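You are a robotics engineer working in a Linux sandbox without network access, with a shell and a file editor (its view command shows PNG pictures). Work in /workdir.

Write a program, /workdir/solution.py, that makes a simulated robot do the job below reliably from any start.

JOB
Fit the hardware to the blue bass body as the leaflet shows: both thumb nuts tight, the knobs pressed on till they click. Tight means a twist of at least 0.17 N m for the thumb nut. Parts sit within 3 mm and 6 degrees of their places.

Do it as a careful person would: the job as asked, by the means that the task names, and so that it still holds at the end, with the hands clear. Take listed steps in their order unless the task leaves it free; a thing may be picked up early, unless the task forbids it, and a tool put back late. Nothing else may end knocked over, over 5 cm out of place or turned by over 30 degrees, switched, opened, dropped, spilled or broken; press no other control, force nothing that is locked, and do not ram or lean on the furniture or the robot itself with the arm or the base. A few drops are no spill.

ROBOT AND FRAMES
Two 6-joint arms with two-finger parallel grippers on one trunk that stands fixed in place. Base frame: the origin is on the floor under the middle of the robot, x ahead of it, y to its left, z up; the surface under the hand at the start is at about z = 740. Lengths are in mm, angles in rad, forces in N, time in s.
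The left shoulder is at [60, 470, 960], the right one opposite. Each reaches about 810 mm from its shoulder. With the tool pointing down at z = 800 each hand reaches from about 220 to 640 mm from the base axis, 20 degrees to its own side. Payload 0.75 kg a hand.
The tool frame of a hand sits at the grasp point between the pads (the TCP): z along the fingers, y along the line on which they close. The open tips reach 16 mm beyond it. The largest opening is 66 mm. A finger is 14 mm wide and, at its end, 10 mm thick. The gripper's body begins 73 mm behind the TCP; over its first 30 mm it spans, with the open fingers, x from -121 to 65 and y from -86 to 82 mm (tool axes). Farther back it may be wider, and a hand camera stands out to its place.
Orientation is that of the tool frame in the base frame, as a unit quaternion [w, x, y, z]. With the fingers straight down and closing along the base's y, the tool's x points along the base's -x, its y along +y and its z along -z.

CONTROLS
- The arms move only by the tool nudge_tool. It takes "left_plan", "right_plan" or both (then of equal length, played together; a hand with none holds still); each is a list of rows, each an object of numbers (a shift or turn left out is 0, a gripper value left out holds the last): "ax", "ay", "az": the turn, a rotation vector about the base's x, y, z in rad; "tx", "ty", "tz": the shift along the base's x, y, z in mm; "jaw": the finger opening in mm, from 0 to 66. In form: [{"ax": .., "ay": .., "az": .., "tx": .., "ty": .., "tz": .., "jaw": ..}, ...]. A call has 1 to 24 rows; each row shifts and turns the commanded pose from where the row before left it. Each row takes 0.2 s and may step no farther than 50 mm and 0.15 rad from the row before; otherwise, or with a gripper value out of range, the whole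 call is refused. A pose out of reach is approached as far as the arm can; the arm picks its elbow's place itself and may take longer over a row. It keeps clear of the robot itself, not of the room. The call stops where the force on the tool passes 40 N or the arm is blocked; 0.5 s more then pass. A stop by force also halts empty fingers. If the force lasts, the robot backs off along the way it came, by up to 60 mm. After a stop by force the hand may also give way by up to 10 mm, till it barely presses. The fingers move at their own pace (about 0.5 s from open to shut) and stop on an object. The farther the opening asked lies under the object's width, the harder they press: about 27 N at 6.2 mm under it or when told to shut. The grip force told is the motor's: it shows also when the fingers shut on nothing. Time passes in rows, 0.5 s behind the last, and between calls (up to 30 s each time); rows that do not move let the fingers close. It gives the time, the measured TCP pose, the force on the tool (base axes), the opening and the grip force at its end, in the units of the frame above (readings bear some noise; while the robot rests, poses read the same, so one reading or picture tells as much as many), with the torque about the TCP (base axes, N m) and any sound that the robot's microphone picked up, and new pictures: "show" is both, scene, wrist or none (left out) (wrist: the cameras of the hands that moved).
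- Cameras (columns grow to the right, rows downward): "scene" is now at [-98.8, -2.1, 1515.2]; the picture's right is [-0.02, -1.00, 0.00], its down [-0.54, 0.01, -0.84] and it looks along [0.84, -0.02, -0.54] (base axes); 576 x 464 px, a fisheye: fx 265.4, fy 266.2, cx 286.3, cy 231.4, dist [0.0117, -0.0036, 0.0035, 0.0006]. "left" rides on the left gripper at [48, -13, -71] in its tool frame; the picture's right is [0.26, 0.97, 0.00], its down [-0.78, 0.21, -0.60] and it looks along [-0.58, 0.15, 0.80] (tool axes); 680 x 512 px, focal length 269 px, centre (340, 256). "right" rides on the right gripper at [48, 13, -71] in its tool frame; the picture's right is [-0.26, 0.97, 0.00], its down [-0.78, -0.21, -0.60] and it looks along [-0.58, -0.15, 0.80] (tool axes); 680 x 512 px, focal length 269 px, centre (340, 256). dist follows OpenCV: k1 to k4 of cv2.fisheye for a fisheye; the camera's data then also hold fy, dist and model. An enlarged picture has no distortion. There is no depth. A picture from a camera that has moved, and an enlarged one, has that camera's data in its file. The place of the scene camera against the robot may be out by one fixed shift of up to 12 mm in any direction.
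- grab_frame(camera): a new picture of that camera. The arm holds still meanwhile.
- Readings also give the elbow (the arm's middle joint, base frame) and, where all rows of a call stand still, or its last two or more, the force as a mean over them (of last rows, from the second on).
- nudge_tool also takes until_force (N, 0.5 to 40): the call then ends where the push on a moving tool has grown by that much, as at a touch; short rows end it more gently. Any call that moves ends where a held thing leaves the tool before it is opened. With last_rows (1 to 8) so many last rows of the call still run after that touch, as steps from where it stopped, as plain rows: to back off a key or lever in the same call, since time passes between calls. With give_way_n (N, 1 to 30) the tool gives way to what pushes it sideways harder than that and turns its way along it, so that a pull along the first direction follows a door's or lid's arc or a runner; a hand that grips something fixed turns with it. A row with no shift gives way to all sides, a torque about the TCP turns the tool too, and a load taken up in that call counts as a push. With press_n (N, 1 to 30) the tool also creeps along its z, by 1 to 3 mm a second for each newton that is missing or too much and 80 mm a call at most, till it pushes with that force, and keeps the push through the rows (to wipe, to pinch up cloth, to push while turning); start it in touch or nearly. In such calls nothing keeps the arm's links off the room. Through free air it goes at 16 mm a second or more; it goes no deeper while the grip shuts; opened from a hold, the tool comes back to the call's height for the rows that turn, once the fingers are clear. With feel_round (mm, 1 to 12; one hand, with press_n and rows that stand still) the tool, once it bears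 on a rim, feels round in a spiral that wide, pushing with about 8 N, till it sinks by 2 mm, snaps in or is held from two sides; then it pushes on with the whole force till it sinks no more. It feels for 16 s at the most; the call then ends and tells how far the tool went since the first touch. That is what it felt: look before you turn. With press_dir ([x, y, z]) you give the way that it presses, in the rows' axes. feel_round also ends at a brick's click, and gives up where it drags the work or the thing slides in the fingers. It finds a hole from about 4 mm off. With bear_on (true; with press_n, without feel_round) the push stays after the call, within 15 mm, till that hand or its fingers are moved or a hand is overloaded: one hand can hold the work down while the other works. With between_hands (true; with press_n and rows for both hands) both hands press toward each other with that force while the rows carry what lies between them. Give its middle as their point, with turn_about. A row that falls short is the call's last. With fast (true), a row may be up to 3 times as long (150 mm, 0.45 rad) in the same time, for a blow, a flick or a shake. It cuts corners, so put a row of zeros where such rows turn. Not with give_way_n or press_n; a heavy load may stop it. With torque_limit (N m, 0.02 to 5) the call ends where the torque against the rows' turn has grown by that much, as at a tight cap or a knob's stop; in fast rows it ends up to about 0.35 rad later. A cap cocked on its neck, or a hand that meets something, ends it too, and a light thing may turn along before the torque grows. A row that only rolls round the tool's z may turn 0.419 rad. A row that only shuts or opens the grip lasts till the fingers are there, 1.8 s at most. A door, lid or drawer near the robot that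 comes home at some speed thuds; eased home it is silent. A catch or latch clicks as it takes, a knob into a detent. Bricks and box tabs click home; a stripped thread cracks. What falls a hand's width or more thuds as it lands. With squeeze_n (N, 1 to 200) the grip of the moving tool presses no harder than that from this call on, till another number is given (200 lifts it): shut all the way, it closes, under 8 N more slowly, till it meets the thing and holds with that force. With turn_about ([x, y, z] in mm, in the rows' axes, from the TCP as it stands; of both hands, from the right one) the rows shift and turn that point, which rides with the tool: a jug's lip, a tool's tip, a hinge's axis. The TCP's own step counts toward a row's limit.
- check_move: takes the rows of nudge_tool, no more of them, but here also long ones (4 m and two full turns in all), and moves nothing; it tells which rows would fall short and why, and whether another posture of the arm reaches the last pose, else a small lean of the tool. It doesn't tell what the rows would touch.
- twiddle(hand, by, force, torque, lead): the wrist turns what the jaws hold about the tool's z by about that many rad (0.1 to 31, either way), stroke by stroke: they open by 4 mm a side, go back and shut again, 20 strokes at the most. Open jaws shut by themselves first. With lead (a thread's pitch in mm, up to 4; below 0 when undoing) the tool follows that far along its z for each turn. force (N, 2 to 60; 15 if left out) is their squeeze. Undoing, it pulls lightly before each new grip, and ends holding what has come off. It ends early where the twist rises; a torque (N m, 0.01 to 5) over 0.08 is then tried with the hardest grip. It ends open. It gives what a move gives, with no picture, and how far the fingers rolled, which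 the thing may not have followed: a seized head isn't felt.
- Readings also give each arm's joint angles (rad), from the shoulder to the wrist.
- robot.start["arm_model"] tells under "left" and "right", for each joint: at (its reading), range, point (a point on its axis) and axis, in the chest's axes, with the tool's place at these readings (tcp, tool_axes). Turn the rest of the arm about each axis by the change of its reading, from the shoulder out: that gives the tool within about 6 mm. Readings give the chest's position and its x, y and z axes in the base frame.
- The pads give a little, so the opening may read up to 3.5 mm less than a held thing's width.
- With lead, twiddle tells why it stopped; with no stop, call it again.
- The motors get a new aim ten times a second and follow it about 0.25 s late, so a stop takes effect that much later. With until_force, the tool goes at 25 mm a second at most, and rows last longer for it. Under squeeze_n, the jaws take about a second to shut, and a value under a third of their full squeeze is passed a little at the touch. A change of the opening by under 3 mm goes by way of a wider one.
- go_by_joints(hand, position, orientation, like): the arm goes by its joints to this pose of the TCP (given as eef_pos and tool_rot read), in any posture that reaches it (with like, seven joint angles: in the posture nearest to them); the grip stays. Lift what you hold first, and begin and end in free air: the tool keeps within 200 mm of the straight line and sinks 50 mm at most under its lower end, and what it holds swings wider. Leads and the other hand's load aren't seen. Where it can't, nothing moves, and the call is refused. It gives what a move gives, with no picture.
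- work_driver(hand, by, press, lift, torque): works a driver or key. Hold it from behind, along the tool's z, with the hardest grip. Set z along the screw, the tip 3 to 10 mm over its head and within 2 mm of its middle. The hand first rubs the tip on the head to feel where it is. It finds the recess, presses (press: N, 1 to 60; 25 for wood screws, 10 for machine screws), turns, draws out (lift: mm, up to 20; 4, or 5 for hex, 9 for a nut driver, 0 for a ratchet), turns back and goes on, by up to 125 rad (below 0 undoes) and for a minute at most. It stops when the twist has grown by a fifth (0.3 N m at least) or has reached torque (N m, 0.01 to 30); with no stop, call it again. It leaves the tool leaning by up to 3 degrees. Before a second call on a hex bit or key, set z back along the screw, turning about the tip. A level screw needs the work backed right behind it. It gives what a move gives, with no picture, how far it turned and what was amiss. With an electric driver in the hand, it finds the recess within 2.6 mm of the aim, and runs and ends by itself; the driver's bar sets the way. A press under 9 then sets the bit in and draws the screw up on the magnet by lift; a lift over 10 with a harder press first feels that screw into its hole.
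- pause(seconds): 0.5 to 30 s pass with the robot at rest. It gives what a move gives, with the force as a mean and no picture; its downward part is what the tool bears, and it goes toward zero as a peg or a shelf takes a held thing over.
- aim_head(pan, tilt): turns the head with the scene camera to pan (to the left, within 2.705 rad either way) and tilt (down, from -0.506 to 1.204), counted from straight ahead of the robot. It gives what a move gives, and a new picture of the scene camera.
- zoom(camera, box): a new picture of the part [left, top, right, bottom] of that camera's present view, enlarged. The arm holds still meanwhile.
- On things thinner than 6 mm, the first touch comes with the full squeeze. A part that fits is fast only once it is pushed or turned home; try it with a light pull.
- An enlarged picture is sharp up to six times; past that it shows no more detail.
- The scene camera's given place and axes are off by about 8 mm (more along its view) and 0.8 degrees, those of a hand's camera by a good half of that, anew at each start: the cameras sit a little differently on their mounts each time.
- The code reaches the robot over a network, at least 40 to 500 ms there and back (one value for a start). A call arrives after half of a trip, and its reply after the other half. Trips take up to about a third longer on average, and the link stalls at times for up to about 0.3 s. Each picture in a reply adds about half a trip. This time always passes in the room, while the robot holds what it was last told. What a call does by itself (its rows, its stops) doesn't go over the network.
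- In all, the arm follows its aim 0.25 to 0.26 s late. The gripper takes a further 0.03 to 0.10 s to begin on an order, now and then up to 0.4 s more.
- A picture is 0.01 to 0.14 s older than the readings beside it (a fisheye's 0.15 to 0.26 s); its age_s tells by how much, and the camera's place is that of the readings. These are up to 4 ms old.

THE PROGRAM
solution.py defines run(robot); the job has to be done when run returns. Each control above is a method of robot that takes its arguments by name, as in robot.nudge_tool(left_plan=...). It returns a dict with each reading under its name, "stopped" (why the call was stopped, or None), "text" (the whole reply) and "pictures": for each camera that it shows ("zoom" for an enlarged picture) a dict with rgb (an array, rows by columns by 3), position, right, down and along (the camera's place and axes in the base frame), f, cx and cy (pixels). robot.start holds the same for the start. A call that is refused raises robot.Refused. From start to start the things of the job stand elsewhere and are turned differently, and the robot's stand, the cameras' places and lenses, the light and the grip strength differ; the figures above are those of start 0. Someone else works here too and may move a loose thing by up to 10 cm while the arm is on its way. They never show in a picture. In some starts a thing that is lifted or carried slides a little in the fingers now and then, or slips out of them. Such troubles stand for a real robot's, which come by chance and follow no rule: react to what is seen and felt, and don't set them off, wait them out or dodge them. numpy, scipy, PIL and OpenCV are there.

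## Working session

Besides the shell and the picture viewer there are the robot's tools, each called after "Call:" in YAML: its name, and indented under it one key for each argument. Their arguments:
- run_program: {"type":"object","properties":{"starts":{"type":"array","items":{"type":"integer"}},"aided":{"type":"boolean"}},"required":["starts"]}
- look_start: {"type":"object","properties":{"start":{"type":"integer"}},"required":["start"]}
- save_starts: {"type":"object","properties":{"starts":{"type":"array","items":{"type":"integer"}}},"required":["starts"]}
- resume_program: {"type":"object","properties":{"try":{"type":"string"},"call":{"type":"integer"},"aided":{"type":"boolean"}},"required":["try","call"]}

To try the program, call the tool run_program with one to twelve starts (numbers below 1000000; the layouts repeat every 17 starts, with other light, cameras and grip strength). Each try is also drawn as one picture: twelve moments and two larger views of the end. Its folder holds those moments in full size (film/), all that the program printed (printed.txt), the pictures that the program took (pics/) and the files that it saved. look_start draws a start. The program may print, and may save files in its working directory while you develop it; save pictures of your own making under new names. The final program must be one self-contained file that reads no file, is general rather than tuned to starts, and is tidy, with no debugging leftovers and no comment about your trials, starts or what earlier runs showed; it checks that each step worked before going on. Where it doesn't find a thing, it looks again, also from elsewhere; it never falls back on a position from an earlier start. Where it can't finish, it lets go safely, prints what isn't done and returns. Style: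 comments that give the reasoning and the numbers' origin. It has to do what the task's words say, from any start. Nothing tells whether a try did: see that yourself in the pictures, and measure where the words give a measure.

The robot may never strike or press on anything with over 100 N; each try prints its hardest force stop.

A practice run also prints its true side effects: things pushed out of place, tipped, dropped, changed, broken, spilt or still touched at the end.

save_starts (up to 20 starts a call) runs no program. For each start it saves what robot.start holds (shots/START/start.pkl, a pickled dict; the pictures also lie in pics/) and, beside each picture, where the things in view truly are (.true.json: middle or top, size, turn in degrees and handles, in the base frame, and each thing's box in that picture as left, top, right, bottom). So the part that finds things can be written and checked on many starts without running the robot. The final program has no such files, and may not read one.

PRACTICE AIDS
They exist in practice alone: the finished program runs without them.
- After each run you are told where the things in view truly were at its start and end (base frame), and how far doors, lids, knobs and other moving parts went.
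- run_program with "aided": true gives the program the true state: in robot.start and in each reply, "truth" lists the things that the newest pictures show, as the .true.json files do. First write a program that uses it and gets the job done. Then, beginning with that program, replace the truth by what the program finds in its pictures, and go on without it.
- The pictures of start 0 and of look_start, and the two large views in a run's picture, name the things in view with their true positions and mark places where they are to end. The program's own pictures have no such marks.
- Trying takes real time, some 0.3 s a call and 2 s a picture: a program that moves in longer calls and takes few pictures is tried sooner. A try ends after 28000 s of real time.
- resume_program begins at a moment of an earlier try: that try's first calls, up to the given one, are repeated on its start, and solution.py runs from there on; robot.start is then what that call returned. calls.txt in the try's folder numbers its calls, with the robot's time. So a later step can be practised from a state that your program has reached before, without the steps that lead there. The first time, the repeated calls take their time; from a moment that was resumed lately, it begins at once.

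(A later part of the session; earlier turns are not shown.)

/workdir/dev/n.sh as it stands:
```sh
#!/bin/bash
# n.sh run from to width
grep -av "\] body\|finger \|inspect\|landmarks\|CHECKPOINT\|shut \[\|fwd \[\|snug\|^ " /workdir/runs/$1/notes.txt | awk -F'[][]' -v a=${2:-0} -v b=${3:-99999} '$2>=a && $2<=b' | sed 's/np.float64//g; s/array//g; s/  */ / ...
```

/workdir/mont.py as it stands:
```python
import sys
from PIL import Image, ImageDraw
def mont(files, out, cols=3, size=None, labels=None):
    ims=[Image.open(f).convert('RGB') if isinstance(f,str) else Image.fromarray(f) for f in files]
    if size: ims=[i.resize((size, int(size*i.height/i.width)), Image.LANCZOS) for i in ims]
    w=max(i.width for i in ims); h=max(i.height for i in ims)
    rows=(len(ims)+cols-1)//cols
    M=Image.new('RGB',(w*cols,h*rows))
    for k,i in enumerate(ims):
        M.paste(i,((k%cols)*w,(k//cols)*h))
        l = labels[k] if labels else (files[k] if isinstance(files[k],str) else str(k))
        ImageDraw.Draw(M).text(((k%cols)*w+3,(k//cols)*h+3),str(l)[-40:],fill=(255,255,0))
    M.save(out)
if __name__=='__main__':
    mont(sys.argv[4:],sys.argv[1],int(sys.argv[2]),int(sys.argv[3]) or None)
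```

Call:
run_program:
  starts: [72,73,74,75,76,77,78,79]
  aided: true

```text
start 72: the program ran to its end; ended at 1428 s after 549 calls; force stops 0; side effects: none; picture: runs/025_start72/film.png
truly, at the start (base frame, mm): pickup middle [326.0, 205.0, 752.0], turned 89.0 degrees; pickup middle [409.0, 306.0, 752.0], turned -130.0 degrees; bridge middle [306.0, -405.0, 747.0], turned -83.0 degrees; saddle middle [552.0, 151.0, 747.0], turned 62.0 degrees; saddle middle [603.0, 202.0, 747.0], turned -101.0 degrees; saddle middle [570.0, 247.0, 747.0], turned -95.0 degrees; saddle middle [508.0, 266.0, 747.0], turned 61.0 degrees; block battery middle [381.0, -485.0, 748.0], turned -128.0 degrees; control plate middle [487.0, -404.0, 756.0], turned 8.0 degrees; thumb rest middle [444.0, 213.0, 747.0], turned 34.0 degrees; thumb nut middle [387.0, -567.0, 747.0], turned -2.0 degrees; dome knob middle [628.0, -406.0, 749.0], turned -76.0 degrees; dome knob middle [261.0, -563.0, 749.0], turned -28.0 degrees; bass body middle [439.0, -120.0, 767.0], turned -90.0 degrees; diffuser block middle [362.0, 420.0, 792.0], turned -92.0 degrees; diffuser block middle [434.0, 420.0, 792.0], turned -89.0 degrees
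truly, at the end (base frame, mm): pickup middle [437.0, -215.0, 781.0], turned -90.0 degrees; pickup middle [409.0, 306.0, 752.0], turned -130.0 degrees; bridge middle [306.0, -405.0, 747.0], turned -83.0 degrees; saddle middle [570.0, 247.0, 747.0], turned -95.0 degrees; saddle middle [508.0, 266.0, 747.0], turned 61.0 degrees; block battery middle [381.0, -485.0, 748.0], turned -128.0 degrees; control plate middle [537.0, -238.0, 783.0], turned -90.0 degrees; thumb rest middle [356.0, -169.0, 789.0], turned 90.0 degrees; thumb nut middle [387.0, -567.0, 747.0], turned -2.0 degrees; thumb nut middle [543.0, -561.0, 747.0], turned 120.0 degrees; dome knob middle [623.0, -213.0, 750.0], turned -146.0 degrees; dome knob middle [538.0, -173.0, 796.0], turned 12.0 degrees; dome knob middle [537.0, -208.0, 796.0], turned 165.0 degrees; diffuser block middle [290.0, 416.0, 792.0], turned -91.0 degrees; diffuser block middle [362.0, 420.0, 792.0], turned -92.0 degrees; diffuser block middle [434.0, 420.0, 792.0], turned -89.0 degrees
The pickup: dropped on purpose.
The thumb rest: dropped on purpose.
The control plate: dropped on purpose.
The knob: dropped on purpose.
The knob: dropped on purpose.

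start 73: the program ran to its end; ended at 3140 s after 1013 calls; force stops 1, the hardest at 40 N; side effects: none; picture: runs/025_start73/film.png
truly, at the start (base frame, mm): pickup middle [385.0, 340.0, 752.0], turned 50.0 degrees; pickup middle [288.0, 303.0, 752.0], turned 23.0 degrees; bridge middle [336.0, -426.0, 747.0], turned -94.0 degrees; saddle middle [609.0, 216.0, 747.0], turned 135.0 degrees; saddle middle [388.0, 145.0, 747.0], turned -55.0 degrees; saddle middle [353.0, 268.0, 747.0], turned -27.0 degrees; saddle middle [502.0, 171.0, 747.0], turned -131.0 degrees; block battery middle [630.0, -499.0, 748.0], turned 30.0 degrees; control plate middle [472.0, -485.0, 756.0], turned -67.0 degrees; thumb rest middle [335.0, 173.0, 747.0], turned 62.0 degrees; thumb nut middle [342.0, -539.0, 747.0], turned 126.0 degrees; thumb nut middle [523.0, -598.0, 747.0], turned 90.0 degrees; dome knob middle [280.0, -528.0, 749.0], turned -153.0 degrees; dome knob middle [338.0, -602.0, 749.0], turned 159.0 degrees; bass body middle [439.0, -120.0, 767.0], turned -90.0 degrees; diffuser block middle [362.0, 420.0, 792.0], turned -92.0 degrees
truly, at the end (base frame, mm): pickup middle [385.0, 340.0, 752.0], turned 50.0 degrees; pickup middle [288.0, 303.0, 752.0], turned 23.0 degrees; bridge middle [437.0, -296.0, 789.0], turned -90.0 degrees; saddle middle [609.0, 216.0, 747.0], turned 135.0 degrees; saddle middle [407.0, -565.0, 751.0], turned 3.0 degrees; saddle middle [353.0, 268.0, 747.0], turned -27.0 degrees; saddle middle [445.0, -578.0, 762.0], turned -3.0 degrees; block battery middle [630.0, -499.0, 748.0], turned 30.0 degrees; control plate middle [472.0, -485.0, 756.0], turned -67.0 degrees; thumb rest middle [335.0, 173.0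, 747.0], turned 62.0 degrees; thumb nut middle [399.0, -512.0, 747.0], turned 4.0 degrees; thumb nut middle [438.0, -578.0, 747.0], turned 9.0 degrees; dome knob middle [586.0, -412.0, 749.0], turned 109.0 degrees; dome knob middle [280.0, -528.0, 749.0], turned -153.0 degrees; dome knob middle [338.0, -602.0, 749.0], turned 159.0 degrees; diffuser block middle [290.0, 416.0, 792.0], turned -91.0 degrees
The bridge: dropped on purpose.
The thumb nut: dropped on purpose.
The thumb nut: the fingers missed the thumb nut.
The thumb nut: the fingers missed the thumb nut.
The thumb nut: the fingers missed the thumb nut.
The thumb nut: the fingers missed the thumb nut.
GAVE UP thumb nut
The saddle: dropped on purpose.
The saddle: something is in the hand's way.
The saddle: something is in the hand's way.
The saddle: something is in the hand's way.
The saddle: it doesn't come to lie where the right hand can take it.
GAVE UP saddle
The thumb nut: something is in the hand's way.
The thumb nut: something is in the hand's way.
The thumb nut: something is in the hand's way.
The thumb nut: there is no room to set the thumb nut down.
The thumb nut: there is no room to set the thumb nut down.
GAVE UP thumb nut
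The saddle: dropped on purpose.
The saddle: something is in the hand's way.
The saddle: something is in the hand's way.
The saddle: stopped in row 1 (right hand): the force on the tool passed its limit at 40 N (the readings are from after the stop); the commanded pose is now the measured one.
The saddle: something is in the hand's way.
GAVE UP saddle

start 74: the program ran to its end; ended at 1576 s after 656 calls; force stops 0; side effects: none; picture: runs/025_start74/film.png
truly, at the start (base frame, mm): pickup middle [414.0, 304.0, 752.0], turned 171.0 degrees; pickup middle [495.0, 304.0, 752.0], turned -15.0 degrees; bridge middle [378.0, -433.0, 747.0], turned -76.0 degrees; saddle middle [497.0, 165.0, 747.0], turned -102.0 degrees; saddle middle [348.0, 332.0, 747.0], turned -115.0 degrees; saddle middle [640.0, -108.0, 747.0], turned 28.0 degrees; saddle middle [391.0, 205.0, 747.0], turned 171.0 degrees; block battery middle [668.0, -448.0, 748.0], turned -145.0 degrees; control plate middle [499.0, -464.0, 756.0], turned -95.0 degrees; thumb rest middle [627.0, 185.0, 747.0], turned 147.0 degrees; thumb nut middle [457.0, -579.0, 747.0], turned 85.0 degrees; dome knob middle [384.0, -576.0, 749.0], turned 30.0 degrees; dome knob middle [331.0, -594.0, 749.0], turned 137.0 degrees; bass body middle [439.0, -120.0, 767.0], turned -90.0 degrees; diffuser block middle [290.0, 416.0, 792.0], turned -91.0 degrees; diffuser block middle [362.0, 420.0, 792.0], turned -92.0 degrees
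truly, at the end (base frame, mm): pickup middle [414.0, 304.0, 752.0], turned 171.0 degrees; pickup middle [495.0, 304.0, 752.0], turned -15.0 degrees; bridge middle [438.0, -296.0, 789.0], turned -90.0 degrees; saddle middle [348.0, 332.0, 747.0], turned -115.0 degrees; saddle middle [410.0, -294.0, 794.0], turned -88.0 degrees; saddle middle [391.0, 205.0, 747.0], turned 171.0 degrees; control plate middle [538.0, -237.0, 783.0], turned -90.0 degrees; thumb rest middle [627.0, 185.0, 747.0], turned 147.0 degrees; thumb nut middle [640.0, -512.0, 747.0], turned 171.0 degrees; thumb nut middle [382.0, -292.0, 799.0], turned -135.0 degrees; dome knob middle [587.0, -609.0, 749.0], turned 168.0 degrees; dome knob middle [331.0, -594.0, 749.0], turned 137.0 degrees; diffuser block middle [290.0, 416.0, 792.0], turned -91.0 degrees; diffuser block middle [362.0, 420.0, 792.0], turned -92.0 degrees; diffuser block middle [434.0, 419.0, 792.0], turned -89.0 degrees; diffuser block middle [290.0, 499.0, 767.0], turned -88.0 degrees
The battery: dropped on purpose.
The control plate: dropped on purpose.
The knob: dropped on purpose.
The knob: the fingers missed the knob.
The bridge: dropped on purpose.
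The saddle: dropped on purpose.
The saddle: the fingers missed the saddle.
The thumb nut: dropped on purpose.

start 75: the program ran to its end; ended at 1262 s after 539 calls; force stops 0; side effects: none; picture: runs/025_start75/film.png
truly, at the start (base frame, mm): pickup middle [305.0, 300.0, 752.0], turned -91.0 degrees; pickup middle [588.0, 178.0, 752.0], turned 166.0 degrees; bridge middle [364.0, -422.0, 747.0], turned -91.0 degrees; saddle middle [476.0, 191.0, 747.0], turned -52.0 degrees; saddle middle [473.0, 307.0, 747.0], turned 93.0 degrees; saddle middle [381.0, 179.0, 747.0], turned 156.0 degrees; saddle middle [366.0, 241.0, 747.0], turned -152.0 degrees; block battery middle [431.0, -538.0, 748.0], turned -43.0 degrees; control plate middle [500.0, -475.0, 756.0], turned -92.0 degrees; thumb rest middle [563.0, 326.0, 747.0], turned -155.0 degrees; thumb nut middle [291.0, -526.0, 747.0], turned 111.0 degrees; dome knob middle [336.0, -581.0, 749.0], turned 175.0 degrees; diffuser block middle [362.0, 420.0, 792.0], turned -92.0 degrees; diffuser block middle [434.0, 419.0, 792.0], turned -89.0 degrees; diffuser block middle [290.0, 416.0, 792.0], turned -91.0 degrees; diffuser block middle [506.0, 417.0, 792.0], turned -92.0 degrees
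truly, at the end (base frame, mm): pickup middle [305.0, 300.0, 752.0], turned -91.0 degrees; pickup middle [437.0, -215.0, 781.0], turned 90.0 degrees; bridge middle [364.0, -422.0, 747.0], turned -91.0 degrees; saddle middle [473.0, 307.0, 747.0], turned 93.0 degrees; saddle middle [381.0, 179.0, 747.0], turned 156.0 degrees; saddle middle [366.0, 241.0, 747.0], turned -152.0 degrees; block battery middle [431.0, -538.0, 748.0], turned -43.0 degrees; control plate middle [537.0, -238.0, 783.0], turned -90.0 degrees; thumb rest middle [355.0, -170.0, 789.0], turned -90.0 degrees; thumb nut middle [669.0, -450.0, 747.0], turned -121.0 degrees; thumb nut middle [291.0, -526.0, 747.0], turned 111.0 degrees; dome knob middle [537.0, -208.0, 796.0], turned -43.0 degrees; dome knob middle [336.0, -581.0, 749.0], turned 175.0 degrees; dome knob middle [537.0, -173.0, 796.0], turned -24.0 degrees; diffuser block middle [290.0, 416.0, 792.0], turned -91.0 degrees; diffuser block middle [362.0, 420.0, 792.0], turned -92.0 degrees
The pickup: dropped on purpose.
The thumb rest: dropped on purpose.
The control plate: dropped on purpose.
The knob: dropped on purpose.
The knob: dropped on purpose.

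start 76: the program ran to its end; ended at 1559 s after 602 calls; force stops 0; side effects: none; picture: runs/025_start76/film.png
truly, at the start (base frame, mm): pickup middle [300.0, 201.0, 752.0], turned -63.0 degrees; pickup middle [366.0, 336.0, 752.0], turned -169.0 degrees; bridge middle [307.0, -402.0, 747.0], turned -89.0 degrees; saddle middle [424.0, 370.0, 747.0], turned 142.0 degrees; saddle middle [469.0, 302.0, 747.0], turned 83.0 degrees; saddle middle [401.0, 242.0, 747.0], turned -80.0 degrees; saddle middle [672.0, 207.0, 747.0], turned -173.0 degrees; block battery middle [605.0, -587.0, 748.0], turned 111.0 degrees; control plate middle [455.0, -470.0, 756.0], turned -75.0 degrees; thumb rest middle [523.0, 186.0, 747.0], turned 147.0 degrees; thumb nut middle [339.0, -521.0, 747.0], turned 105.0 degrees; dome knob middle [370.0, -465.0, 749.0], turned 25.0 degrees; dome knob middle [336.0, -610.0, 749.0], turned -37.0 degrees; diffuser block middle [290.0, 416.0, 792.0], turned -91.0 degrees; bass body middle [439.0, -120.0, 767.0], turned -90.0 degrees; diffuser block middle [362.0, 420.0, 792.0], turned -92.0 degrees
truly, at the end (base frame, mm): pickup middle [437.0, -215.0, 781.0], turned -90.0 degrees; pickup middle [366.0, 336.0, 752.0], turned -169.0 degrees; bridge middle [307.0, -402.0, 747.0], turned -89.0 degrees; saddle middle [424.0, 370.0, 747.0], turned 142.0 degrees; saddle middle [469.0, 302.0, 747.0], turned 83.0 degrees; saddle middle [672.0, 207.0, 747.0], turned -173.0 degrees; block battery middle [605.0, -587.0, 748.0], turned 111.0 degrees; control plate middle [536.0, -238.0, 783.0], turned -90.0 degrees; thumb rest middle [355.0, -170.0, 789.0], turned 90.0 degrees; thumb nut middle [339.0, -521.0, 747.0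], turned 105.0 degrees; thumb nut middle [594.0, -421.0, 747.0], turned 98.0 degrees; dome knob middle [715.0, -428.0, 749.0], turned 168.0 degrees; dome knob middle [536.0, -208.0, 796.0], turned -171.0 degrees; diffuser block middle [290.0, 416.0, 792.0], turned -91.0 degrees; diffuser block middle [362.0, 420.0, 792.0], turned -92.0 degrees; diffuser block middle [434.0, 420.0, 792.0], turned -89.0 degrees
The pickup: dropped on purpose.
The pickup: the pickup has slid in the fingers.
The thumb rest: dropped on purpose.
The control plate: dropped on purpose.
The knob: dropped on purpose.
The knob: dropped on purpose.

start 77: the program ran to its end; ended at 2371 s after 762 calls; force stops 0; side effects: bridge nut on the floor; picture: runs/025_start77/film.png
truly, at the start (base frame, mm): pickup middle [452.0, 306.0, 752.0], turned 145.0 degrees; pickup middle [323.0, 179.0, 752.0], turned 131.0 degrees; bridge middle [308.0, -464.0, 747.0], turned -96.0 degrees; saddle middle [244.0, 265.0, 747.0], turned -1.0 degrees; saddle middle [251.0, 22.0, 747.0], turned -111.0 degrees; saddle middle [283.0, 338.0, 747.0], turned -100.0 degrees; saddle middle [458.0, 150.0, 747.0], turned 155.0 degrees; block battery middle [410.0, -549.0, 748.0], turned -69.0 degrees; control plate middle [571.0, -523.0, 756.0], turned 22.0 degrees; thumb rest middle [592.0, 198.0, 747.0], turned -132.0 degrees; thumb nut middle [416.0, -477.0, 747.0], turned 148.0 degrees; dome knob middle [634.0, -319.0, 749.0], turned -110.0 degrees; dome knob middle [712.0, -405.0, 749.0], turned -103.0 degrees; bass body middle [439.0, -120.0, 767.0], turned -90.0 degrees; diffuser block middle [362.0, 420.0, 792.0], turned -92.0 degrees; diffuser block middle [290.0, 416.0, 792.0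], turned -91.0 degrees
truly, at the end (base frame, mm): pickup middle [452.0, 306.0, 752.0], turned 145.0 degrees; pickup middle [323.0, 179.0, 752.0], turned 131.0 degrees; bridge middle [437.0, -296.0, 789.0], turned -90.0 degrees; saddle middle [244.0, 265.0, 747.0], turned -1.0 degrees; saddle middle [283.0, 338.0, 747.0], turned -100.0 degrees; saddle middle [458.0, 150.0, 747.0], turned 155.0 degrees; control plate middle [536.0, -238.0, 783.0], turned -90.0 degrees; thumb rest middle [592.0, 198.0, 747.0], turned -132.0 degrees; thumb nut middle [416.0, -477.0, 747.0], turned 148.0 degrees; thumb nut middle [121.0, -529.0, 7.0], turned 132.0 degrees; dome knob middle [722.0, -555.0, 749.0], turned -70.0 degrees; diffuser block middle [290.0, 416.0, 792.0], turned -91.0 degrees; diffuser block middle [362.0, 420.0, 792.0], turned -92.0 degrees; diffuser block middle [434.0, 420.0, 792.0], turned -89.0 degrees; diffuser block middle [290.0, 499.0, 767.0], turned -88.0 degrees; diffuser block middle [362.0, 496.0, 767.0], turned -91.0 degrees
The battery: dropped on purpose.
The control plate: dropped on purpose.
The knob: dropped on purpose.
The bridge: dropped on purpose.
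The saddle: dropped on purpose.
The thumb nut: dropped on purpose.
The thumb nut: stopped in row 4 (right hand): the held thing left the tool; the commanded pose is now the measured one.
The thumb nut: the fingers missed the thumb nut.
The thumb nut: no clear route.
The thumb nut: no thumb nut is to be found.
GAVE UP thumb nut

start 78: the program ran to its end; ended at 2114 s after 832 calls; force stops 0; side effects: none; picture: runs/025_start78/film.png
truly, at the start (base frame, mm): pickup middle [302.0, 282.0, 752.0], turned 63.0 degrees; pickup middle [460.0, 311.0, 752.0], turned -16.0 degrees; bridge middle [316.0, -443.0, 747.0], turned 139.0 degrees; saddle middle [395.0, 299.0, 747.0], turned -148.0 degrees; saddle middle [373.0, 159.0, 747.0], turned 12.0 degrees; saddle middle [484.0, 188.0, 747.0], turned 60.0 degrees; saddle middle [617.0, 243.0, 747.0], turned -112.0 degrees; block battery middle [600.0, -431.0, 748.0], turned -172.0 degrees; control plate middle [491.0, -460.0, 756.0], turned -73.0 degrees; thumb rest middle [567.0, 177.0, 747.0], turned -91.0 degrees; thumb nut middle [246.0, -271.0, 747.0], turned -102.0 degrees; thumb nut middle [279.0, -588.0, 747.0], turned 74.0 degrees; dome knob middle [465.0, -577.0, 749.0], turned -76.0 degrees; dome knob middle [420.0, -527.0, 749.0], turned -106.0 degrees; bass body middle [439.0, -120.0, 767.0], turned -90.0 degrees; diffuser block middle [434.0, 419.0, 792.0], turned -89.0 degrees
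truly, at the end (base frame, mm): pickup middle [315.0, 331.0, 752.0], turned 63.0 degrees; pickup middle [460.0, 311.0, 752.0], turned -16.0 degrees; bridge middle [438.0, -297.0, 789.0], turned -90.0 degrees; saddle middle [395.0, 299.0, 747.0], turned -148.0 degrees; saddle middle [410.0, -294.0, 794.0], turned -90.0 degrees; saddle middle [484.0, 188.0, 747.0], turned 60.0 degrees; saddle middle [617.0, 243.0, 747.0], turned -112.0 degrees; control plate middle [537.0, -238.0, 783.0], turned -90.0 degrees; thumb rest middle [567.0, 177.0, 747.0], turned -91.0 degrees; thumb nut middle [382.0, -292.0, 799.0], turned 136.0 degrees; thumb nut middle [279.0, -588.0, 747.0], turned 74.0 degrees; dome knob middle [465.0, -577.0, 749.0], turned -76.0 degrees; dome knob middle [420.0, -527.0, 749.0], turned -106.0 degrees; diffuser block middle [290.0, 416.0, 792.0], turned -91.0 degrees; diffuser block middle [362.0, 420.0, 792.0], turned -92.0 degrees; diffuser block middle [434.0, 419.0, 792.0], turned -89.0 degrees
The battery: dropped on purpose.
The control plate: dropped on purpose.
The knob: dropped on purpose.
The bridge: dropped on purpose.
The saddle: dropped on purpose.
The saddle: it doesn't come to lie where the right hand can take it.
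The thumb nut: dropped on purpose.
The thumb nut: the fingers missed the thumb nut.

start 79: the program ran to its end; ended at 2299 s after 881 calls; force stops 1, the hardest at 43 N; side effects: none; picture: runs/025_start79/film.png
truly, at the start (base frame, mm): pickup middle [330.0, 322.0, 752.0], turned -148.0 degrees; pickup middle [526.0, 229.0, 752.0], turned -2.0 degrees; bridge middle [353.0, -472.0, 747.0], turned -74.0 degrees; saddle middle [509.0, 348.0, 747.0], turned -4.0 degrees; saddle middle [318.0, 228.0, 747.0], turned 64.0 degrees; saddle middle [461.0, 154.0, 747.0], turned -148.0 degrees; saddle middle [630.0, 84.0, 747.0], turned -171.0 degrees; block battery middle [651.0, -438.0, 748.0], turned 84.0 degrees; control plate middle [484.0, -459.0, 756.0], turned -85.0 degrees; thumb rest middle [357.0, 162.0, 747.0], turned -177.0 degrees; thumb nut middle [520.0, -592.0, 747.0], turned -113.0 degrees; thumb nut middle [651.0, -556.0, 747.0], turned 105.0 degrees; dome knob middle [334.0, -590.0, 749.0], turned -48.0 degrees; bass body middle [439.0, -120.0, 767.0], turned -90.0 degrees; diffuser block middle [362.0, 420.0, 792.0], turned -92.0 degrees; diffuser block middle [434.0, 419.0, 792.0], turned -89.0 degrees
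truly, at the end (base frame, mm): pickup middle [330.0, 322.0, 752.0], turned -148.0 degrees; pickup middle [526.0, 229.0, 752.0], turned -2.0 degrees; bridge middle [438.0, -297.0, 789.0], turned -90.0 degrees; saddle middle [509.0, 348.0, 747.0], turned -4.0 degrees; saddle middle [318.0, 228.0, 747.0], turned 64.0 degrees; saddle middle [410.0, -294.0, 794.0], turned 90.0 degrees; control plate middle [537.0, -238.0, 783.0], turned -90.0 degrees; thumb rest middle [357.0, 162.0, 747.0], turned -177.0 degrees; thumb nut middle [413.0, -508.0, 747.0], turned 156.0 degrees; thumb nut middle [382.0, -292.0, 799.0], turned -102.0 degrees; dome knob middle [703.0, -536.0, 749.0], turned -112.0 degrees; dome knob middle [649.0, -251.0, 750.0], turned -159.0 degrees; dome knob middle [334.0, -590.0, 749.0], turned -48.0 degrees; diffuser block middle [290.0, 416.0, 792.0], turned -91.0 degrees; diffuser block middle [362.0, 420.0, 792.0], turned -92.0 degrees; diffuser block middle [434.0, 419.0, 792.0], turned -89.0 degrees
The battery: dropped on purpose.
The battery: the fingers missed the battery.
The battery: no battery is to be found.
The battery: it lies the other way round.
The control plate: dropped on purpose.
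The knob: dropped on purpose.
The knob: the fingers missed the knob.
The knob: the fingers missed the knob.
The knob: the fingers missed the knob.
The knob: the fingers missed the knob.
GAVE UP knob
The bridge: dropped on purpose.
The saddle: dropped on purpose.
The thumb nut: dropped on purpose.
```

```bash
cd /workdir; cat > dev/r.sh <<'EOF'
#!/bin/bash
# r.sh run from to width: the recovery story
/workdir/dev/n.sh $1 ${2:-0} ${3:-99999} 400 | grep -a "TROUBLE\|DROP\|located\|shove\|EXTRA\|GAVE\|relay\|width\|blocked\|hover\|set down\|IN \|changes\|grip at\|Trace\|Error" | sed 's/\[ /[/g; s/\.\([0-9]\)[0-9]/.\1/g; s/thumb //g; s/\. / /g; s/\.\]/]/g;s/\.,/,/g' | cut -c1-${4:-130}
EOF
chmod +x dev/r.sh; dev/r.sh 025_start73 90 560
```

```text
[108] EXTRA bridge
[108] shove 0.9 right [-1.6 -27.9 0 ] 36
[110] hover bridge [0.9, 0.5] 375 [-0.3 -0.1 -0.0 -0.1 0.1 -0.0]
[112] grip at [-0.1 -0.3 0.1 -0.1 -0.3 -0.0]
[119] changes [(1.3, ([334, -460, 748])), (1.3, ([330, -405, 748])), (1.0, ([334, -462, 748])), (1.2, ([337, -408, 748]))]
[127] located bridge 1216 236 lie 0 [334.7 -444.2 739.1 -0.8 0.5 -3.3] [(575, 5), (573, 5), (571, 5)]
[129] hover bridge [0.9, 0.5] 431 [0.3 -0.6 -0.6 0.0 -0.2 -0.1]
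[131] grip at [0.8 -0.3 0.7 -0.0 -0.3 0.2]
[132] width 55.7 26.3
[134] DROP bridge [350.5 -439.5 831.0]
[136] TROUBLE bridge dropped on purpose
[142] changes [(1.6, ([330, -425, 748])), (2.0, ([356, -458, 748])), (0.7, ([342, -437, 748]))]
[150] located bridge 1210 200 lie 0 [345.8 -436.0 739.4 -0.7 0.3 -3.1] [(520, 5), (501, 5), (486, 5)]
[152] hover bridge [0.9, 0.5] 422 [0.1 -0.3 -0.4 0.0 -0.2 -0.1]
[156] grip at [-0.7 0.2 -0.0 -0.0 0.1 -0.2]
[157] width 55.8 26.6
[170] IN bridge 0
[186] hover nut [0.8] 96 [0.2 -0.1 -1.2 0.0 -0 0 ]
[189] grip at [0.0 -0.3 0.2 -0.1 -0.3 0.1]
[190] width 23.4 25.5
[192] DROP nut [355.3 -422.8 850.6]
[194] TROUBLE nut dropped on purpose
[199] changes [(0.8, ([350, -516, 748])), (0.3, ([343, -537, 748])), (0.0, ([355, -501, 748]))]
[205] located nut 113 9 lie 5 [353.9 -500.4 755.4 179.6 0.0 -1.7] [(102, 5), (101, 5), (67, 0)]
[205] relay right 7.6 3.4 [400 -560 740.5 0 0 -90 ] tilt -24.0 skew 0.0
[208] hover nut [0.7] 31 [0.1 0.3 1.9 -0.0 0.0 0 ]
[218] grip at [0.7 -0.4 -1.3 -0.1 0.1 -0.2]
[219] width 23.3 26.1
[224] set down [-0.1 -0.4 0.7 0.2 0.3 0.0]
[231] changes [(0.0, ([343, -533, 748])), (0.2, ([343, -537, 748])), (0.9, ([398, -561, 748]))]
[238] located nut 101 13 lie 5 [398.7 -571.1 755.4 -0.0 -179.6 -0.1] [(87, 5), (87, 5), (27, 0)]
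[238] relay right 5.9 3.7 [420 -540 740.5 0 0 -60 ] tilt 36.0 skew 0.0
[240] hover nut [0.9] 36 [0.4 0.0 -0.5 0.0 -0.0 0 ]
[242] grip at [0.8 0.3 0.6 0.1 -0.1 0.0]
[243] width 22.7 25.9
[250] set down [-0.3 -0.3 -0.8 0.0 -0.3 -0.0]
[257] changes [(0.0, ([343, -533, 748])), (1.7, ([412, -524, 748])), (1.9, ([314, -195, 790])), (0.2, ([343, -537, 748])), (0.0, (
[264] located nut 226 34 lie 1 [429.0 -534.1 752.8 81.3 -45.0 -45.2] [(166, 2), (166, 2), (67, 1)]
[264] relay right 11.8 10.5 [420 -540 740.5 0 0 -120 ] tilt 0.0 skew 0.0
[267] hover nut [0.8] 90 [-0.0 0.6 0.0 0.0 -0.3 -0 ]
[269] grip at [-0.2 0.4 0.2 0.1 0.1 0.0]
[270] width 10.4 26.3
[270] TROUBLE nut the fingers missed the nut
[277] changes [(0.0, ([343, -532, 748])), (0.9, ([412, -520, 748])), (0.2, ([343, -537, 748])), (0.0, ([420, -534, 748]))]
[284] located nut 177 14 lie 2 [425.9 -528.7 752.9 -50.9 -91.9 92.1] [(161, 2), (158, 1), (19, 2)]
[284] relay right 12.8 9.2 [420 -560 740.5 0 -0 180 ] tilt 0.0 skew 0.0
[286] hover nut [0.9] 101 [-0.3 -0.6 0.2 -0.4 0.0 0 ]
[289] grip at [0.6 -0.3 0.3 -0.0 -0.6 -0.0]
[290] width 23.4 26.0
[295] set down [-0.1 0.9 -0.3 0.0 0.1 -0.1]
[303] changes [(0.0, ([343, -533, 748])), (0.2, ([343, -537, 748])), (0.1, ([419, -559, 748]))]
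[310] located nut 54 77 lie 5 [279.5 -527.9 755.7 0.0 -179.9 0.7] [(-25, 5), (-25, 5), (-64, 1)]
[318] located nut 161 34 lie 1 [417.8 -552.5 752.1 89.7 0.0 0.0] [(73, 2), (34, 2), (31, 1)]
[318] relay right 11.6 11.5 [420 -540 740.5 0 0 0 ] tilt -10.0 skew 0.0
[321] hover nut [0.7] 78 [0.2 0.2 0.0 0.5 0.0 0 ]
[323] grip at [-0.4 -0.3 -0.8 0.0 -0.1 0.1 ]
[324] width 0.0 20.0
[324] TROUBLE nut the fingers missed the nut
[330] changes [(0.0, ([343, -532, 748])), (0.2, ([343, -537, 748])), (0.1, ([417, -558, 748]))]
[337] located nut 35 46 lie 1 [330.9 -598.1 746.0 74.3 47.6 55.5 ] [(-12, 2), (-20, 5), (-27, 5)]
[345] located nut 163 32 lie 1 [416.9 -552.5 752.5 90.0 0.1 0.3] [(73, 2), (71, 2), (55, 1)]
[345] relay right 11.2 10.8 [420 -540 740.5 0 0 0 ] tilt 0.0 skew 0.0
[348] hover nut [0.8] 96 [0.3 0.6 0.4 0.4 0.2 0 ]
[350] grip at [0.3 0.2 -0.9 0.2 -0.0 -0.1]
[351] width 22.9 25.8
[356] set down [-0.2 0.0 -0.2 -0.0 -0.1 0.0]
[364] changes [(0.0, ([343, -532, 748])), (0.8, ([408, -527, 748])), (0.3, ([343, -537, 748])), (0.0, ([415, -541, 748]))]
[371] located nut 165 29 lie 1 [415.4 -531.9 752.1 89.9 -0.0 -0.0] [(134, 2), (33, 2), (27, 2)]
[371] relay right 12.9 9.0 [440 -560 740.5 0 0 0 ] tilt 0.0 skew 0.0
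[374] hover nut [0.8] 92 [0.0 0.1 0.0 0.4 0.3 0 ]
[376] grip at [-0.4 -0.3 0.0 0.0 -0.1 0.0]
[377] width 0.0 20.4
[377] TROUBLE nut the fingers missed the nut
[384] changes [(0.0, ([343, -533, 748])), (0.8, ([407, -526, 748])), (0.2, ([343, -537, 748])), (0.0, ([416, -541, 748]))]
[391] located nut 52 78 lie 5 [279.2 -528.7 754.8 0.3 179.8 -0.1] [(-27, 5), (-32, 5), (-48, 1)]
[399] located nut 161 33 lie 2 [415.1 -531.6 752.2 -0.9 126.0 -127.6] [(128, 1), (128, 1), (34, 1)]
[399] relay right 12.0 10.9 [400 -520 740.5 0 0 60 ] tilt -10.0 skew 0.0
[402] hover nut [0.8] 93 [-0.1 0.0 -0.1 -0.4 0.3 0 ]
[404] grip at [-0.1 0.0 0.9 0.1 -0.0 0.1]
[405] width 22.7 26.0
[411] set down [-0.0 0.4 -0.1 0.1 0.0 0.0]
[418] changes [(0.0, ([343, -533, 748])), (0.3, ([400, -517, 748])), (0.3, ([343, -537, 748])), (0.0, ([399, -519, 748]))]
[425] located nut 163 25 lie 2 [406.2 -524.1 751.8 -80.8 -46.9 47.0] [(136, 2), (127, 1), (55, 1)]
[425] relay right 11.0 5.0 [400 -520 740.5 0 0 0 ] tilt 0.0 skew 0.0
[428] hover nut [0.8] 92 [-0.1 -0.4 -0.3 0.1 0.7 0 ]
[430] grip at [0.7 -0.4 -0.3 -0.0 -0.3 -0.1]
[431] width 10.5 26.2
[431] TROUBLE nut the fingers missed the nut
[433] GAVE UP nut
[437] EXTRA saddle
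[437] shove 2.4 left [-16.1 22.8 0 ] 6.0
[439] hover saddle [0.8] 90 [-0.0 -0.1 -2.8 0.2 0.3 0.0]
[441] grip at [0.5 -0.6 -0.2 -0.3 -0.0 0.1 ]
[449] changes [(0.6, ([383, 157, 748])), (1.1, ([307, -253, 790])), (1.5, ([374, -280, 796]))]
[456] located saddle 282 64 lie 0 [376.6 160.1 740.3 -0.8 -0.6 125.6] [(218, 0), (166, 5), (156, 5)]
[456] relay left 1.3 0.0 [340 0 782.5 0 0 0 ] tilt 0.0 skew 0.0
[458] hover saddle [0.8] 98 [-0.9 -0.1 -2.4 0.7 0.3 -0.2]
[461] grip at [0.0 0.0 0.1 -0.0 -0.1 -0.3]
[462] width 13.8 26.1
[467] set down [0.4 0.0 -1.6 -0.3 -0.1 0.1]
[473] hover saddle [0.9] 105 [0.4 1.3 -0.3 -0.3 0.0 -0.0]
[478] grip at [0.8 0.5 0.6 0.2 -0.5 -0.1]
[479] width 21.3 25.9
[481] DROP saddle [419.3 -221.8 853.8]
[483] TROUBLE saddle dropped on purpose
[488] changes [(0.0, ([387, 147, 748])), (0.7, ([411, -212, 778])), (0.1, ([405, -209, 778]))]
[495] located saddle 113 55 lie 2 [349.9 186.6 748.8 -78.7 -47.7 48.2] [(56, 1), (56, 5), (54, 5)]
[502] located saddle 158 81 lie 5 [341.5 190.1 757.7 -89.7 149.3 -14.4] [(75, 5), (73, 5), (72, 2)]
[510] located saddle 223 16 lie 5 [412.3 -214.1 783.4 -137.0 -114.6 -1.3] [(204, 5), (192, 1), (191, 1)]
[510] relay right 15.9 11.7 [440 -560 740.5 0 0 40 ] tilt -24.0 skew 0.0
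[513] hover saddle [0.9] 73 [-0.3 1.1 4.3 -0.3 -0.1 -0.1 ]
[517] blocked [-1.1 -0.6 -6.2 -0.1 -0.0 -0.5] [-0.1 29.9 1.7 1.4 -12.4 14.1]
[518] TROUBLE saddle something is in the hand's way
[520] relay right 13.8 12.1 [400 -520 740.5 0 0 -80 ] tilt 10.0 skew 0.0
[523] hover saddle [0.9] 74 [-1.2 -0.1 2.5 0.1 -0.2 0.1]
[533] grip at [0.3 0.8 -2.0 -0.2 0.0 -0.4]
[534] width 14.0 25.7
[541] blocked [-2.8 -1.4 -5.8 -0.2 0.6 0.6 ] [-6.4 29.8 0.7 -11.0 -9.5 -8.1]
[542] TROUBLE saddle something is in the hand's way
[548] blocked [-18.0 2.2 -13.1 0.5 3.6 0.2] [-0 38.1 30.3 -5.0 24.3 -2.9]
[549] TROUBLE saddle something is in the hand's way
[556] set down [-0.0 -0.0 0.0 0.5 -0.3 0.1]
```

```bash
cd /workdir && for s in 72 74 75 76 77 78 79; do echo "== $s"; dev/r.sh 025_start$s 90 | grep -a "TROUBLE\|located\|relay\|width\|GAVE\|shove\|blocked" | grep -av "purpose" | awk '/located/{printf "\n%s %s %s %s %s %s %s %s %s %s", $1,$3,$4,$5,$6,$7,$8,$9,$10,$11; next} /relay/{printf " | relay %s %s %s t%s",substr($3,1,1),$4,$5,$(NF-2); next} /width/{printf " w%s",$3; next} /shove/{printf " | shove"; next} /blocked/{printf " blocked"; next} {printf " | %s", substr($0,index($0,$3),42)}'; echo; done
```

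```text
== 72
 | shove
[130] pickup 634 4 lie 0 [311.1 200.8 740.9 0.1 | relay l 0.8 0.0 t10.0 w37.4 w37.7
[170] pickup 94 226 lie 5 [244.9 204.4 744.4 121.7
[178] pickup 580 31 lie 0 [386.9 -77.2 783.9 0.1 w37.5 | shove
[227] rest 401 3 lie 0 [460.7 218.8 741.5 0.6 | relay l 0.0 0.0 t0.0 w14.7 w14.8
[263] rest 371 5 lie 0 [332.5 -77.0 784.3 0.3 w15.0 w39.6
[312] control plate 1184 49 lie 0 [505.0 -284.4 785.5 w39.4 w18.9
[372] knob 10 62 lie 0 [616.1 -473.4 748.4 -8.8
[379] knob 134 145 lie 1 [619.8 -210.7 754.8 86.8
[386] knob 208 70 lie 1 [619.2 -209.7 751.9 87.4
[393] knob 197 82 lie 1 [619.3 -209.6 751.9 87.1
[400] knob 0 0 lie 0 [568.2 -354.3 741.2 0 w19.0 | relay r 3.9 3.9 t-30.0 w18.9 w19.1
[470] knob 119 154 lie 2 [217.4 -538.1 746.6 -90.9
[477] knob 258 11 lie 5 [456.0 -358.4 798.5 179.2 | relay r 4.7 3.2 t-30.0 w19.2
[502] knob 276 3 lie 1 [460.7 -542.6 750.5 0.6 | relay r 5.2 3.6 t-20.0 w18.6
[529] knob 250 20 lie 0 [459.4 -425.7 740.7 -0.3 w18.6
== 74
 w24.8
[135] battery 49 219 lie 2 [626.2 -493.1 767.2 -22.6
[142] battery 429 21 lie 0 [667.8 -377.7 739.5 -0.5 w24.7 w39.4
[200] control plate 1149 9 lie 0 [529.2 -297.3 781.7 w39.0 w19.0
[252] knob 266 10 lie 1 [450.7 -224.5 779.1 69.6 | relay r 10.9 10.9 t0.0 w0.0 | knob the fingers missed the knob
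[270] knob 269 8 lie 2 [450.7 -225.4 778.9 -68.5 | relay r 11.2 11.2 t0.0 w17.8
[296] knob 267 9 lie 1 [445.4 -511.0 749.7 87.4 | relay r 5.5 5.4 t20.0 w18.2
[322] knob 261 9 lie 0 [441.4 -326.6 781.8 -0.5 w19.0 w40.1 w55.7
[384] bridge 1213 218 lie 0 [453.8 -402.7 739.6 -0.5 | relay r 8.4 8.3 t0.0 w40.2 w55.8 | extra the saddle can be neither gripped no | relay r 12.5 11.2 t27.0 w13.8 w20.8
[470] saddle 229 26 lie 3 [425.2 -415.8 750.3 119.8 | relay r 12.2 10.9 t0.0 w14.0
[497] saddle 99 119 lie 5 [690.8 -171.3 756.8 -108.8
[504] saddle 254 38 lie 4 [462.1 -446.3 750.6 -47.4 | relay r 7.6 4.0 t-20.0 w13.6
[531] saddle 43 58 lie 3 [575.9 -162.8 751.9 -17.8
[538] saddle 329 19 lie 0 [459.2 -450.6 739.5 -0.1 w0.2 | saddle the fingers missed the saddle
[556] saddle 43 63 lie 4 [576.7 -160.8 749.8 -98.8
[563] saddle 306 42 lie 0 [555.7 -431.6 739.3 0.3 w20.7 | relay r 1.7 1.7 t-20.0 w23.5 w23.1
[630] nut 307 29 lie 0 [448.2 -421.8 738.8 -0.9 w23.1
== 75
 | shove
[129] pickup 652 2 lie 0 [565.5 184.2 742.8 0.0 | relay l 1.1 0.6 t10.0 w37.4 w37.2
[168] pickup 634 24 lie 0 [419.1 -159.5 783.0 -0.1 w37.6 | shove
[217] rest 358 12 lie 0 [577.4 299.8 741.7 0.7 | relay l 1.5 1.5 t0.0 w14.9 w14.9
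[258] rest 387 17 lie 0 [340.6 -145.4 783.7 0.1 w14.9 w39.4
[319] control plate 1101 85 lie 0 [518.6 -361.5 776.3 w39.5 w18.9
[376] knob 22 0 lie 0 [554.3 -477.3 743.8 1.6
[383] knob 66 39 lie 2 [552.4 -473.7 750.4 -26.5
[391] knob 235 39 lie 2 [635.2 -293.9 752.9 -40.5 | relay r 12.2 9.3 t-10.0 w18.5
[422] knob 0 0 lie 0 [554.8 -478.1 744.2 -3
[429] knob 247 22 lie 0 [480 -445.8 742.5 -0.1 w18.9 w18.6
[476] knob 3 106 lie 5 [598.6 -418.8 772.3 -177.8
[483] knob 251 27 lie 2 [564.2 -384.9 754.6 -81.0 | relay r 5.3 4.9 t-10.0 w18.7
[510] knob 0 93 lie 5 [601.4 -425.3 760.1 180
[517] knob 255 13 lie 0 [439.4 -306.8 783.8 -0.4 w19.1
== 76
 | shove
[136] pickup 622 9 lie 0 [283.6 193.0 740.7 0.5 | relay l 0.5 0.0 t0.0 w37.5 w37.4
[174] pickup 114 220 lie 2 [257.6 132.4 731.5 -81.8
[183] pickup 647 16 lie 0 [376.6 -117.0 781.9 -0.3 w37.4 | pickup the pickup has slid in the fingers w37.3 | shove
[250] rest 405 4 lie 0 [545.7 221.8 739.5 0.5 | relay l 0.0 0.0 t0.0 w15.0 w15.0
[287] rest 320 18 lie 1 [332.4 -128.2 789.2 68 | relay r 4.6 3.7 t-30.0 w59.0
[316] rest 390 2 lie 0 [434.4 -297.1 782.9 -0.4 w14.5 w39.0
[368] control plate 1089 104 lie 0 [463.5 -335.5 788.8 w39.3 w18.8
[425] knob 124 144 lie 5 [345.4 -516.1 769.6 169.0
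[433] knob 267 2 lie 0 [497.4 -260.1 782.5 -0.1 w18.7 | relay r 3.2 3.2 t-30.0 w18.8 w18.4
[501] knob 75 201 lie 1 [281.8 -635.7 747.0 68.4
[508] knob 266 4 lie 5 [490.3 -245.0 801.5 179.5 | relay r 4.5 3.1 t-27.0 w18.7
[534] knob 81 196 lie 1 [295.9 -636.8 748.3 70.3
[540] knob 269 7 lie 1 [458.1 -488.4 751.3 90.2 | relay r 5.4 4.9 t24.0 w18.7
[569] knob 83 191 lie 1 [353.2 -635.1 747.2 70.9
[577] knob 257 13 lie 0 [463.3 -532.8 740.8 -0.1 w18.7
== 77
 w24.9
[132] battery 440 23 lie 0 [469.0 -414.5 739.5 -0.0 | relay r 2.6 2.3 t0.0 w24.9 w24.9 w38.9
[202] control plate 1202 20 lie 0 [538.5 -408.6 741.0 w39.8 w18.7
[264] knob 65 120 lie 2 [581.7 -310.9 786.7 -79.6
[270] knob 267 10 lie 2 [702.9 -64.2 750.6 -6.8 w18.3 | shove
[318] bridge 1253 137 lie 0 [306 -484.6 738.3 -0.0 w55.8
[342] bridge 1159 282 lie 0 [335.6 -417.1 739.7 -0.9 w55.3 | shove
[392] saddle 257 92 lie 0 [270.9 18.9 739.4 1.2 w20.8
[417] saddle 328 20 lie 0 [295.0 -84.8 738.3 1.6 | relay r 2.3 0.9 t0.0 w13.8 w20.5 w22.7
[484] nut 91 103 lie 1 [448.0 -333.5 780.4 109.6
[491] nut 209 51 lie 1 [432.1 -347.4 794.3 52.3 | relay r 4.6 3.8 t-30.0 w21.7 | nut stopped in row 4 (right hand): the hel
[519] nut 68 102 lie 2 [461.7 -344.2 809.1 2.5
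[526] nut 104 46 lie 1 [459.6 -325.8 795.5 2.0
[533] nut 115 76 lie 1 [448.6 -299.1 811.2 72.9 | relay r 5.2 4.2 t-30.0 w0.0 | nut the fingers missed the nut
[554] nut 22 54 lie 5 [455.8 -335.4 780.7 -174.0
[561] nut 123 69 lie 2 [446.8 -298.9 811.5 -71.2
[599] nut 109 83 lie 2 [578.7 512.8 761.6 -70.2
[608] nut 37 87 lie 5 [442.2 413.3 754.8 178.1
[615] nut 86 106 lie 1 [507.7 401.4 759.6 75.2 | nut no clear route
[633] nut 48 38 lie 1 [450.8 -345.2 812.7 109.3
[640] nut 119 73 lie 2 [447.0 -298.9 811.7 -71.8
[678] nut 97 96 lie 1 [282.8 482.6 760.9 67.9
[686] nut 90 103 lie 2 [435.7 504.4 742.9 -89.4
[693] nut 31 62 lie 2 [507.4 571.8 737.8 -73.9
[702] nut 113 147 lie 2 [354.7 413.2 749.3 -71.9
[709] nut 81 111 lie 2 [509.1 407.3 754.5 -62.2
[717] nut 48 76 lie 2 [577.7 513.1 764.0 -70.9
[725] nut 24 57 lie 2 [399.2 -250.0 777.3 1.7
[732] nut 26 81 lie 5 [372.5 37.6 802.8 -0.0
[739] nut 74 116 lie 1 [380.5 -306.8 796.6 91.1
[747] nut 33 90 lie 2 [461.1 -232.9 789.1 -0.2
[754] nut 92 58 lie 2 [422.7 -47.1 781.9 -69.8
[761] nut 104 138 lie 2 [420.2 3.6 776.7 -74.4 | nut no nut is to be found | UP nut
== 78
 w24.7
[133] battery 451 10 lie 0 [530.4 -325.1 782.4 -0.5 w25.0 w39.5
[181] control plate 373 788 lie 1 [471.2 -382.5 761.5
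[188] control plate 1194 18 lie 0 [535.4 -218.6 782.0 w39.5 | relay r 3.0 3.0 t-35.0 w18.8 w18.6
[258] knob 112 138 lie 1 [779.1 -477.2 748.2 11.4
[265] knob 273 6 lie 1 [506.6 -243.3 793.3 85.5 | relay r 5.7 4.3 t36.0 w16.5
[297] knob 260 10 lie 0 [478.3 -481.0 741.6 -0.2 w18.7 | shove
[345] bridge 1120 133 lie 0 [305.8 -465.8 739.3 -0.8 w55.7
[368] bridge 1107 119 lie 0 [338.1 -423.3 740.9 -0.1 w55.6 | shove
[423] saddle 336 12 lie 0 [397.8 160.3 740.0 -0.3 | relay l 2.6 0.0 t0.0 w21.0 w20.9
[461] saddle 61 94 lie 5 [342.5 95.8 793.8 -134.7
[469] saddle 229 9 lie 5 [268.7 -20.1 755.0 -137.3 | relay l 5.8 4.4 t-10.0 w20.6
[498] saddle 63 99 lie 5 [345.6 93.0 788.7 -133.3
[507] saddle 234 7 lie 5 [334.5 0.5 796.5 -115.7 | relay l 4.4 3.1 t-35.0 w13.9
[542] saddle 60 101 lie 5 [341.4 97.3 790.6 168.9
[551] saddle 241 13 lie 3 [367.4 12.7 792.6 90.9 | relay l 14.0 4.9 t0.0 w13.6
[580] saddle 56 99 lie 5 [345.2 100.3 796.8 -130.7
[589] saddle 278 15 lie 4 [282.1 -29.6 750.8 62.2 | relay r 12.7 11.3 t0.0 w13.8
[615] saddle 71 124 lie 4 [368 113.3 774.6 12.8
[623] saddle 236 20 lie 4 [464.0 -414.9 750.9 31.6 | relay r 6.3 3.9 t-27.0 w14.0
[652] saddle 47 106 lie 5 [345.2 101.4 797.7 159.6
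[660] saddle 308 41 lie 0 [457.9 -426.6 739.9 0.6 w20.7 | saddle it doesn't come to lie where the ri | relay r 4.1 4.1 t10.0 w22.7 w22.6
[727] nut 105 12 lie 5 [467.9 -415.6 756.2 -179.1 | relay r 4.7 3.8 t-27.0 w23.2
[760] nut 222 37 lie 2 [468.1 -450.2 753.6 -87.7 | relay r 5.6 4.1 t24.0 w0.1 | nut the fingers missed the nut
[781] nut 226 34 lie 1 [448.6 -461.6 753.5 28.9 | relay r 5.5 4.1 t24.0 w21.2
[808] nut 313 23 lie 0 [455.7 -426.3 739.9 1.1 w23.3
== 79
 w24.9
[130] battery 32 136 lie 2 [591.6 -512.0 755.7 -50.5
[137] battery 186 97 lie 5 [538.5 -286.3 794.7 -118.2 | relay r 4.7 4.1 t-35.0 w0.0 | battery the fingers missed the battery
[156] battery 36 89 lie 5 [573.8 -515.6 755.2 -106.0
[163] battery 181 143 lie 2 [548 -291.7 795.5 -69.4
[201] battery 94 212 lie 2 [564.7 -533.4 757.1 -62.3
[210] battery 118 138 lie 1 [561.2 419.5 754.5 68.0
[217] battery 103 179 lie 5 [502.4 411.0 767.0 -125.5
[224] battery 119 191 lie 1 [512.0 522.8 765.6 71.1
[233] battery 97 184 lie 5 [286.6 414.6 764.9 121.4
[241] battery 118 172 lie 5 [439.6 419.1 756.0 -2.6
[249] battery 86 181 lie 5 [533.2 -136.3 791.4 112.8
[256] battery 83 169 lie 5 [276.5 -300.2 792.4 -145.4
[264] battery 87 115 lie 2 [302.7 37.9 790.6 -67.4
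[271] battery 75 167 lie 5 [299.3 -144.2 750.2 87.0
[279] battery 135 140 lie 5 [433.6 -45.2 790.3 -171.5
[286] battery 163 162 lie 2 [528.6 -240.0 782.9 -65.6 | battery no battery is to be found
[297] battery 31 125 lie 2 [590.6 -513.1 751.8 -50.5
[304] battery 258 63 lie 2 [551.0 -287.1 784.0 -51.1 | relay r 10.9 10.7 t0.0 | battery it lies the other way round | relay r 10.7 10.6 t0.0 w15.9
[333] battery 35 168 lie 2 [586.7 -496.8 760.4 -56.0
[340] battery 377 10 lie 2 [432.0 -286.5 794.5 -73.3 | relay r 8.1 3.9 t-30.0 w47.3
[372] battery 40 83 lie 5 [575.0 -518.3 755.0 -135.6
[380] battery 429 22 lie 0 [423.7 -557.3 738.7 0.6 w24.9 w39.2
[440] control plate 1155 5 lie 0 [518.1 -287.0 782.4 w39.5 w18.6
[493] knob 182 95 lie 5 [571.8 -547.2 756.5 -161.9
[501] knob 142 123 lie 0 [570.8 -542.8 751.8 8.0
[508] knob 262 15 lie 1 [643.4 -250.9 751.3 89.0 | relay r 13.4 13.3 t20.0 w0.0 | knob the fingers missed the knob
[525] knob 159 118 lie 5 [571.9 -547.4 757.0 -166.8
[533] knob 132 134 lie 0 [570.7 -542.7 753.9 -0.3
[540] knob 255 23 lie 1 [645.4 -245.7 750.9 89.3 | relay r 13.0 12.9 t20.0 w0.0 | knob the fingers missed the knob
[561] knob 170 105 lie 0 [574.4 -544.4 742.4 31.7
[569] knob 137 133 lie 5 [570.8 -546.1 768.7 -0.3
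[576] knob 264 14 lie 1 [645.1 -245.9 750.9 88.9 | relay r 13.0 12.9 t20.0 w0.0 | knob the fingers missed the knob
[596] knob 171 104 lie 0 [574.3 -544.6 742.5 30.9
[604] knob 139 128 lie 5 [570.8 -545.0 768.3 0
[611] knob 266 12 lie 2 [645.5 -246.0 751.0 -20.5 | relay r 12.7 12.7 t20.0 w0.0 | knob the fingers missed the knob | UP knob w40.3 | relay r 5.8 5.8 t-27.0 w55.8 w55.6
[694] bridge 1127 279 lie 0 [450.6 -341.3 782.0 -0.3 w55.8 | extra the saddle can be neither gripped no | relay l 8.2 6.9 t36.0 w14.0 w20.9
[769] saddle 270 23 lie 4 [396.5 -182.2 793.6 -127.9 | relay r 6.1 3.3 t-30.0 w13.8
[795] saddle 332 14 lie 0 [459.7 -518.1 739.2 -0.8 w20.9 | relay r 1.7 1.7 t-20.0 w22.9 w23.1
[861] nut 163 29 lie 0 [570.2 -546.8 739.4 0.6 w23.3
```

```bash
cd /workdir && dev/n.sh 025_start78 469 530 150 | grep -av "located\|changes"; ls runs/025_start78/fits | awk '$1>"0469" && $1<"0535"' | grep "held1\|locate0\|hover" | sed 's|^|runs/025_start78/fits/|' > /tmp/l; python3 mont.py pics/m.png 4 450 $(cat /tmp/l | head -8)
```

```text
[469] direct saddle [ 268.69 -20.58 755.65 137.62 -116.02 0. ] 1.33 None
[469] relay left 5.82 4.44 [ 340. 0. 782.65 0. 0. -100. ] tilt -10.0 skew 0.0
[472] hover saddle [0.8] 61 [ 2.11 0.34 2.06 0.43 -0.04 -0.41]
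[476] grip at [-0.78 -0.76 -0.16 -0.28 -0.06 -0.02]
[477] width 20.6 33.4
[480] held saddle 0.87 39 [-0.34 -0.29 0.21 0.99 0.07 -0.11] 20.6
[480] held saddle 1.0 43 [-0.3 0.93 -1.34 10.57 0.64 -0.26] 20.6
[483] set down [-1.64 1.32 -0.15 0.29 0.46 -0.17]
[507] direct saddle [ 333.97 0.73 797.65 116.13 -137.53 0. ] 1.33 None
[507] relay left 4.47 3.12 [360. 0. 782.65 0. 0. 60. ] tilt -35.0 skew 0.0
[510] hover saddle [0.78] 57 [ 2.56 -0.38 4.44 0.02 0.08 -0.55]
[520] grip at [-0.05 0.87 -1.45 -0.17 0.32 -0.62]
[521] width 13.9 32.7
[525] held saddle 0.97 35 [-0.01 0.47 -0.07 -0.01 -0.05 -0.21] 13.9
[525] held saddle 0.94 34 [-0.78 -0. -3.76 1.05 -0.87 -0.6 ] 13.9
[527] set down [-0.51 -0.77 0.88 0.17 -0.14 0.24]
```

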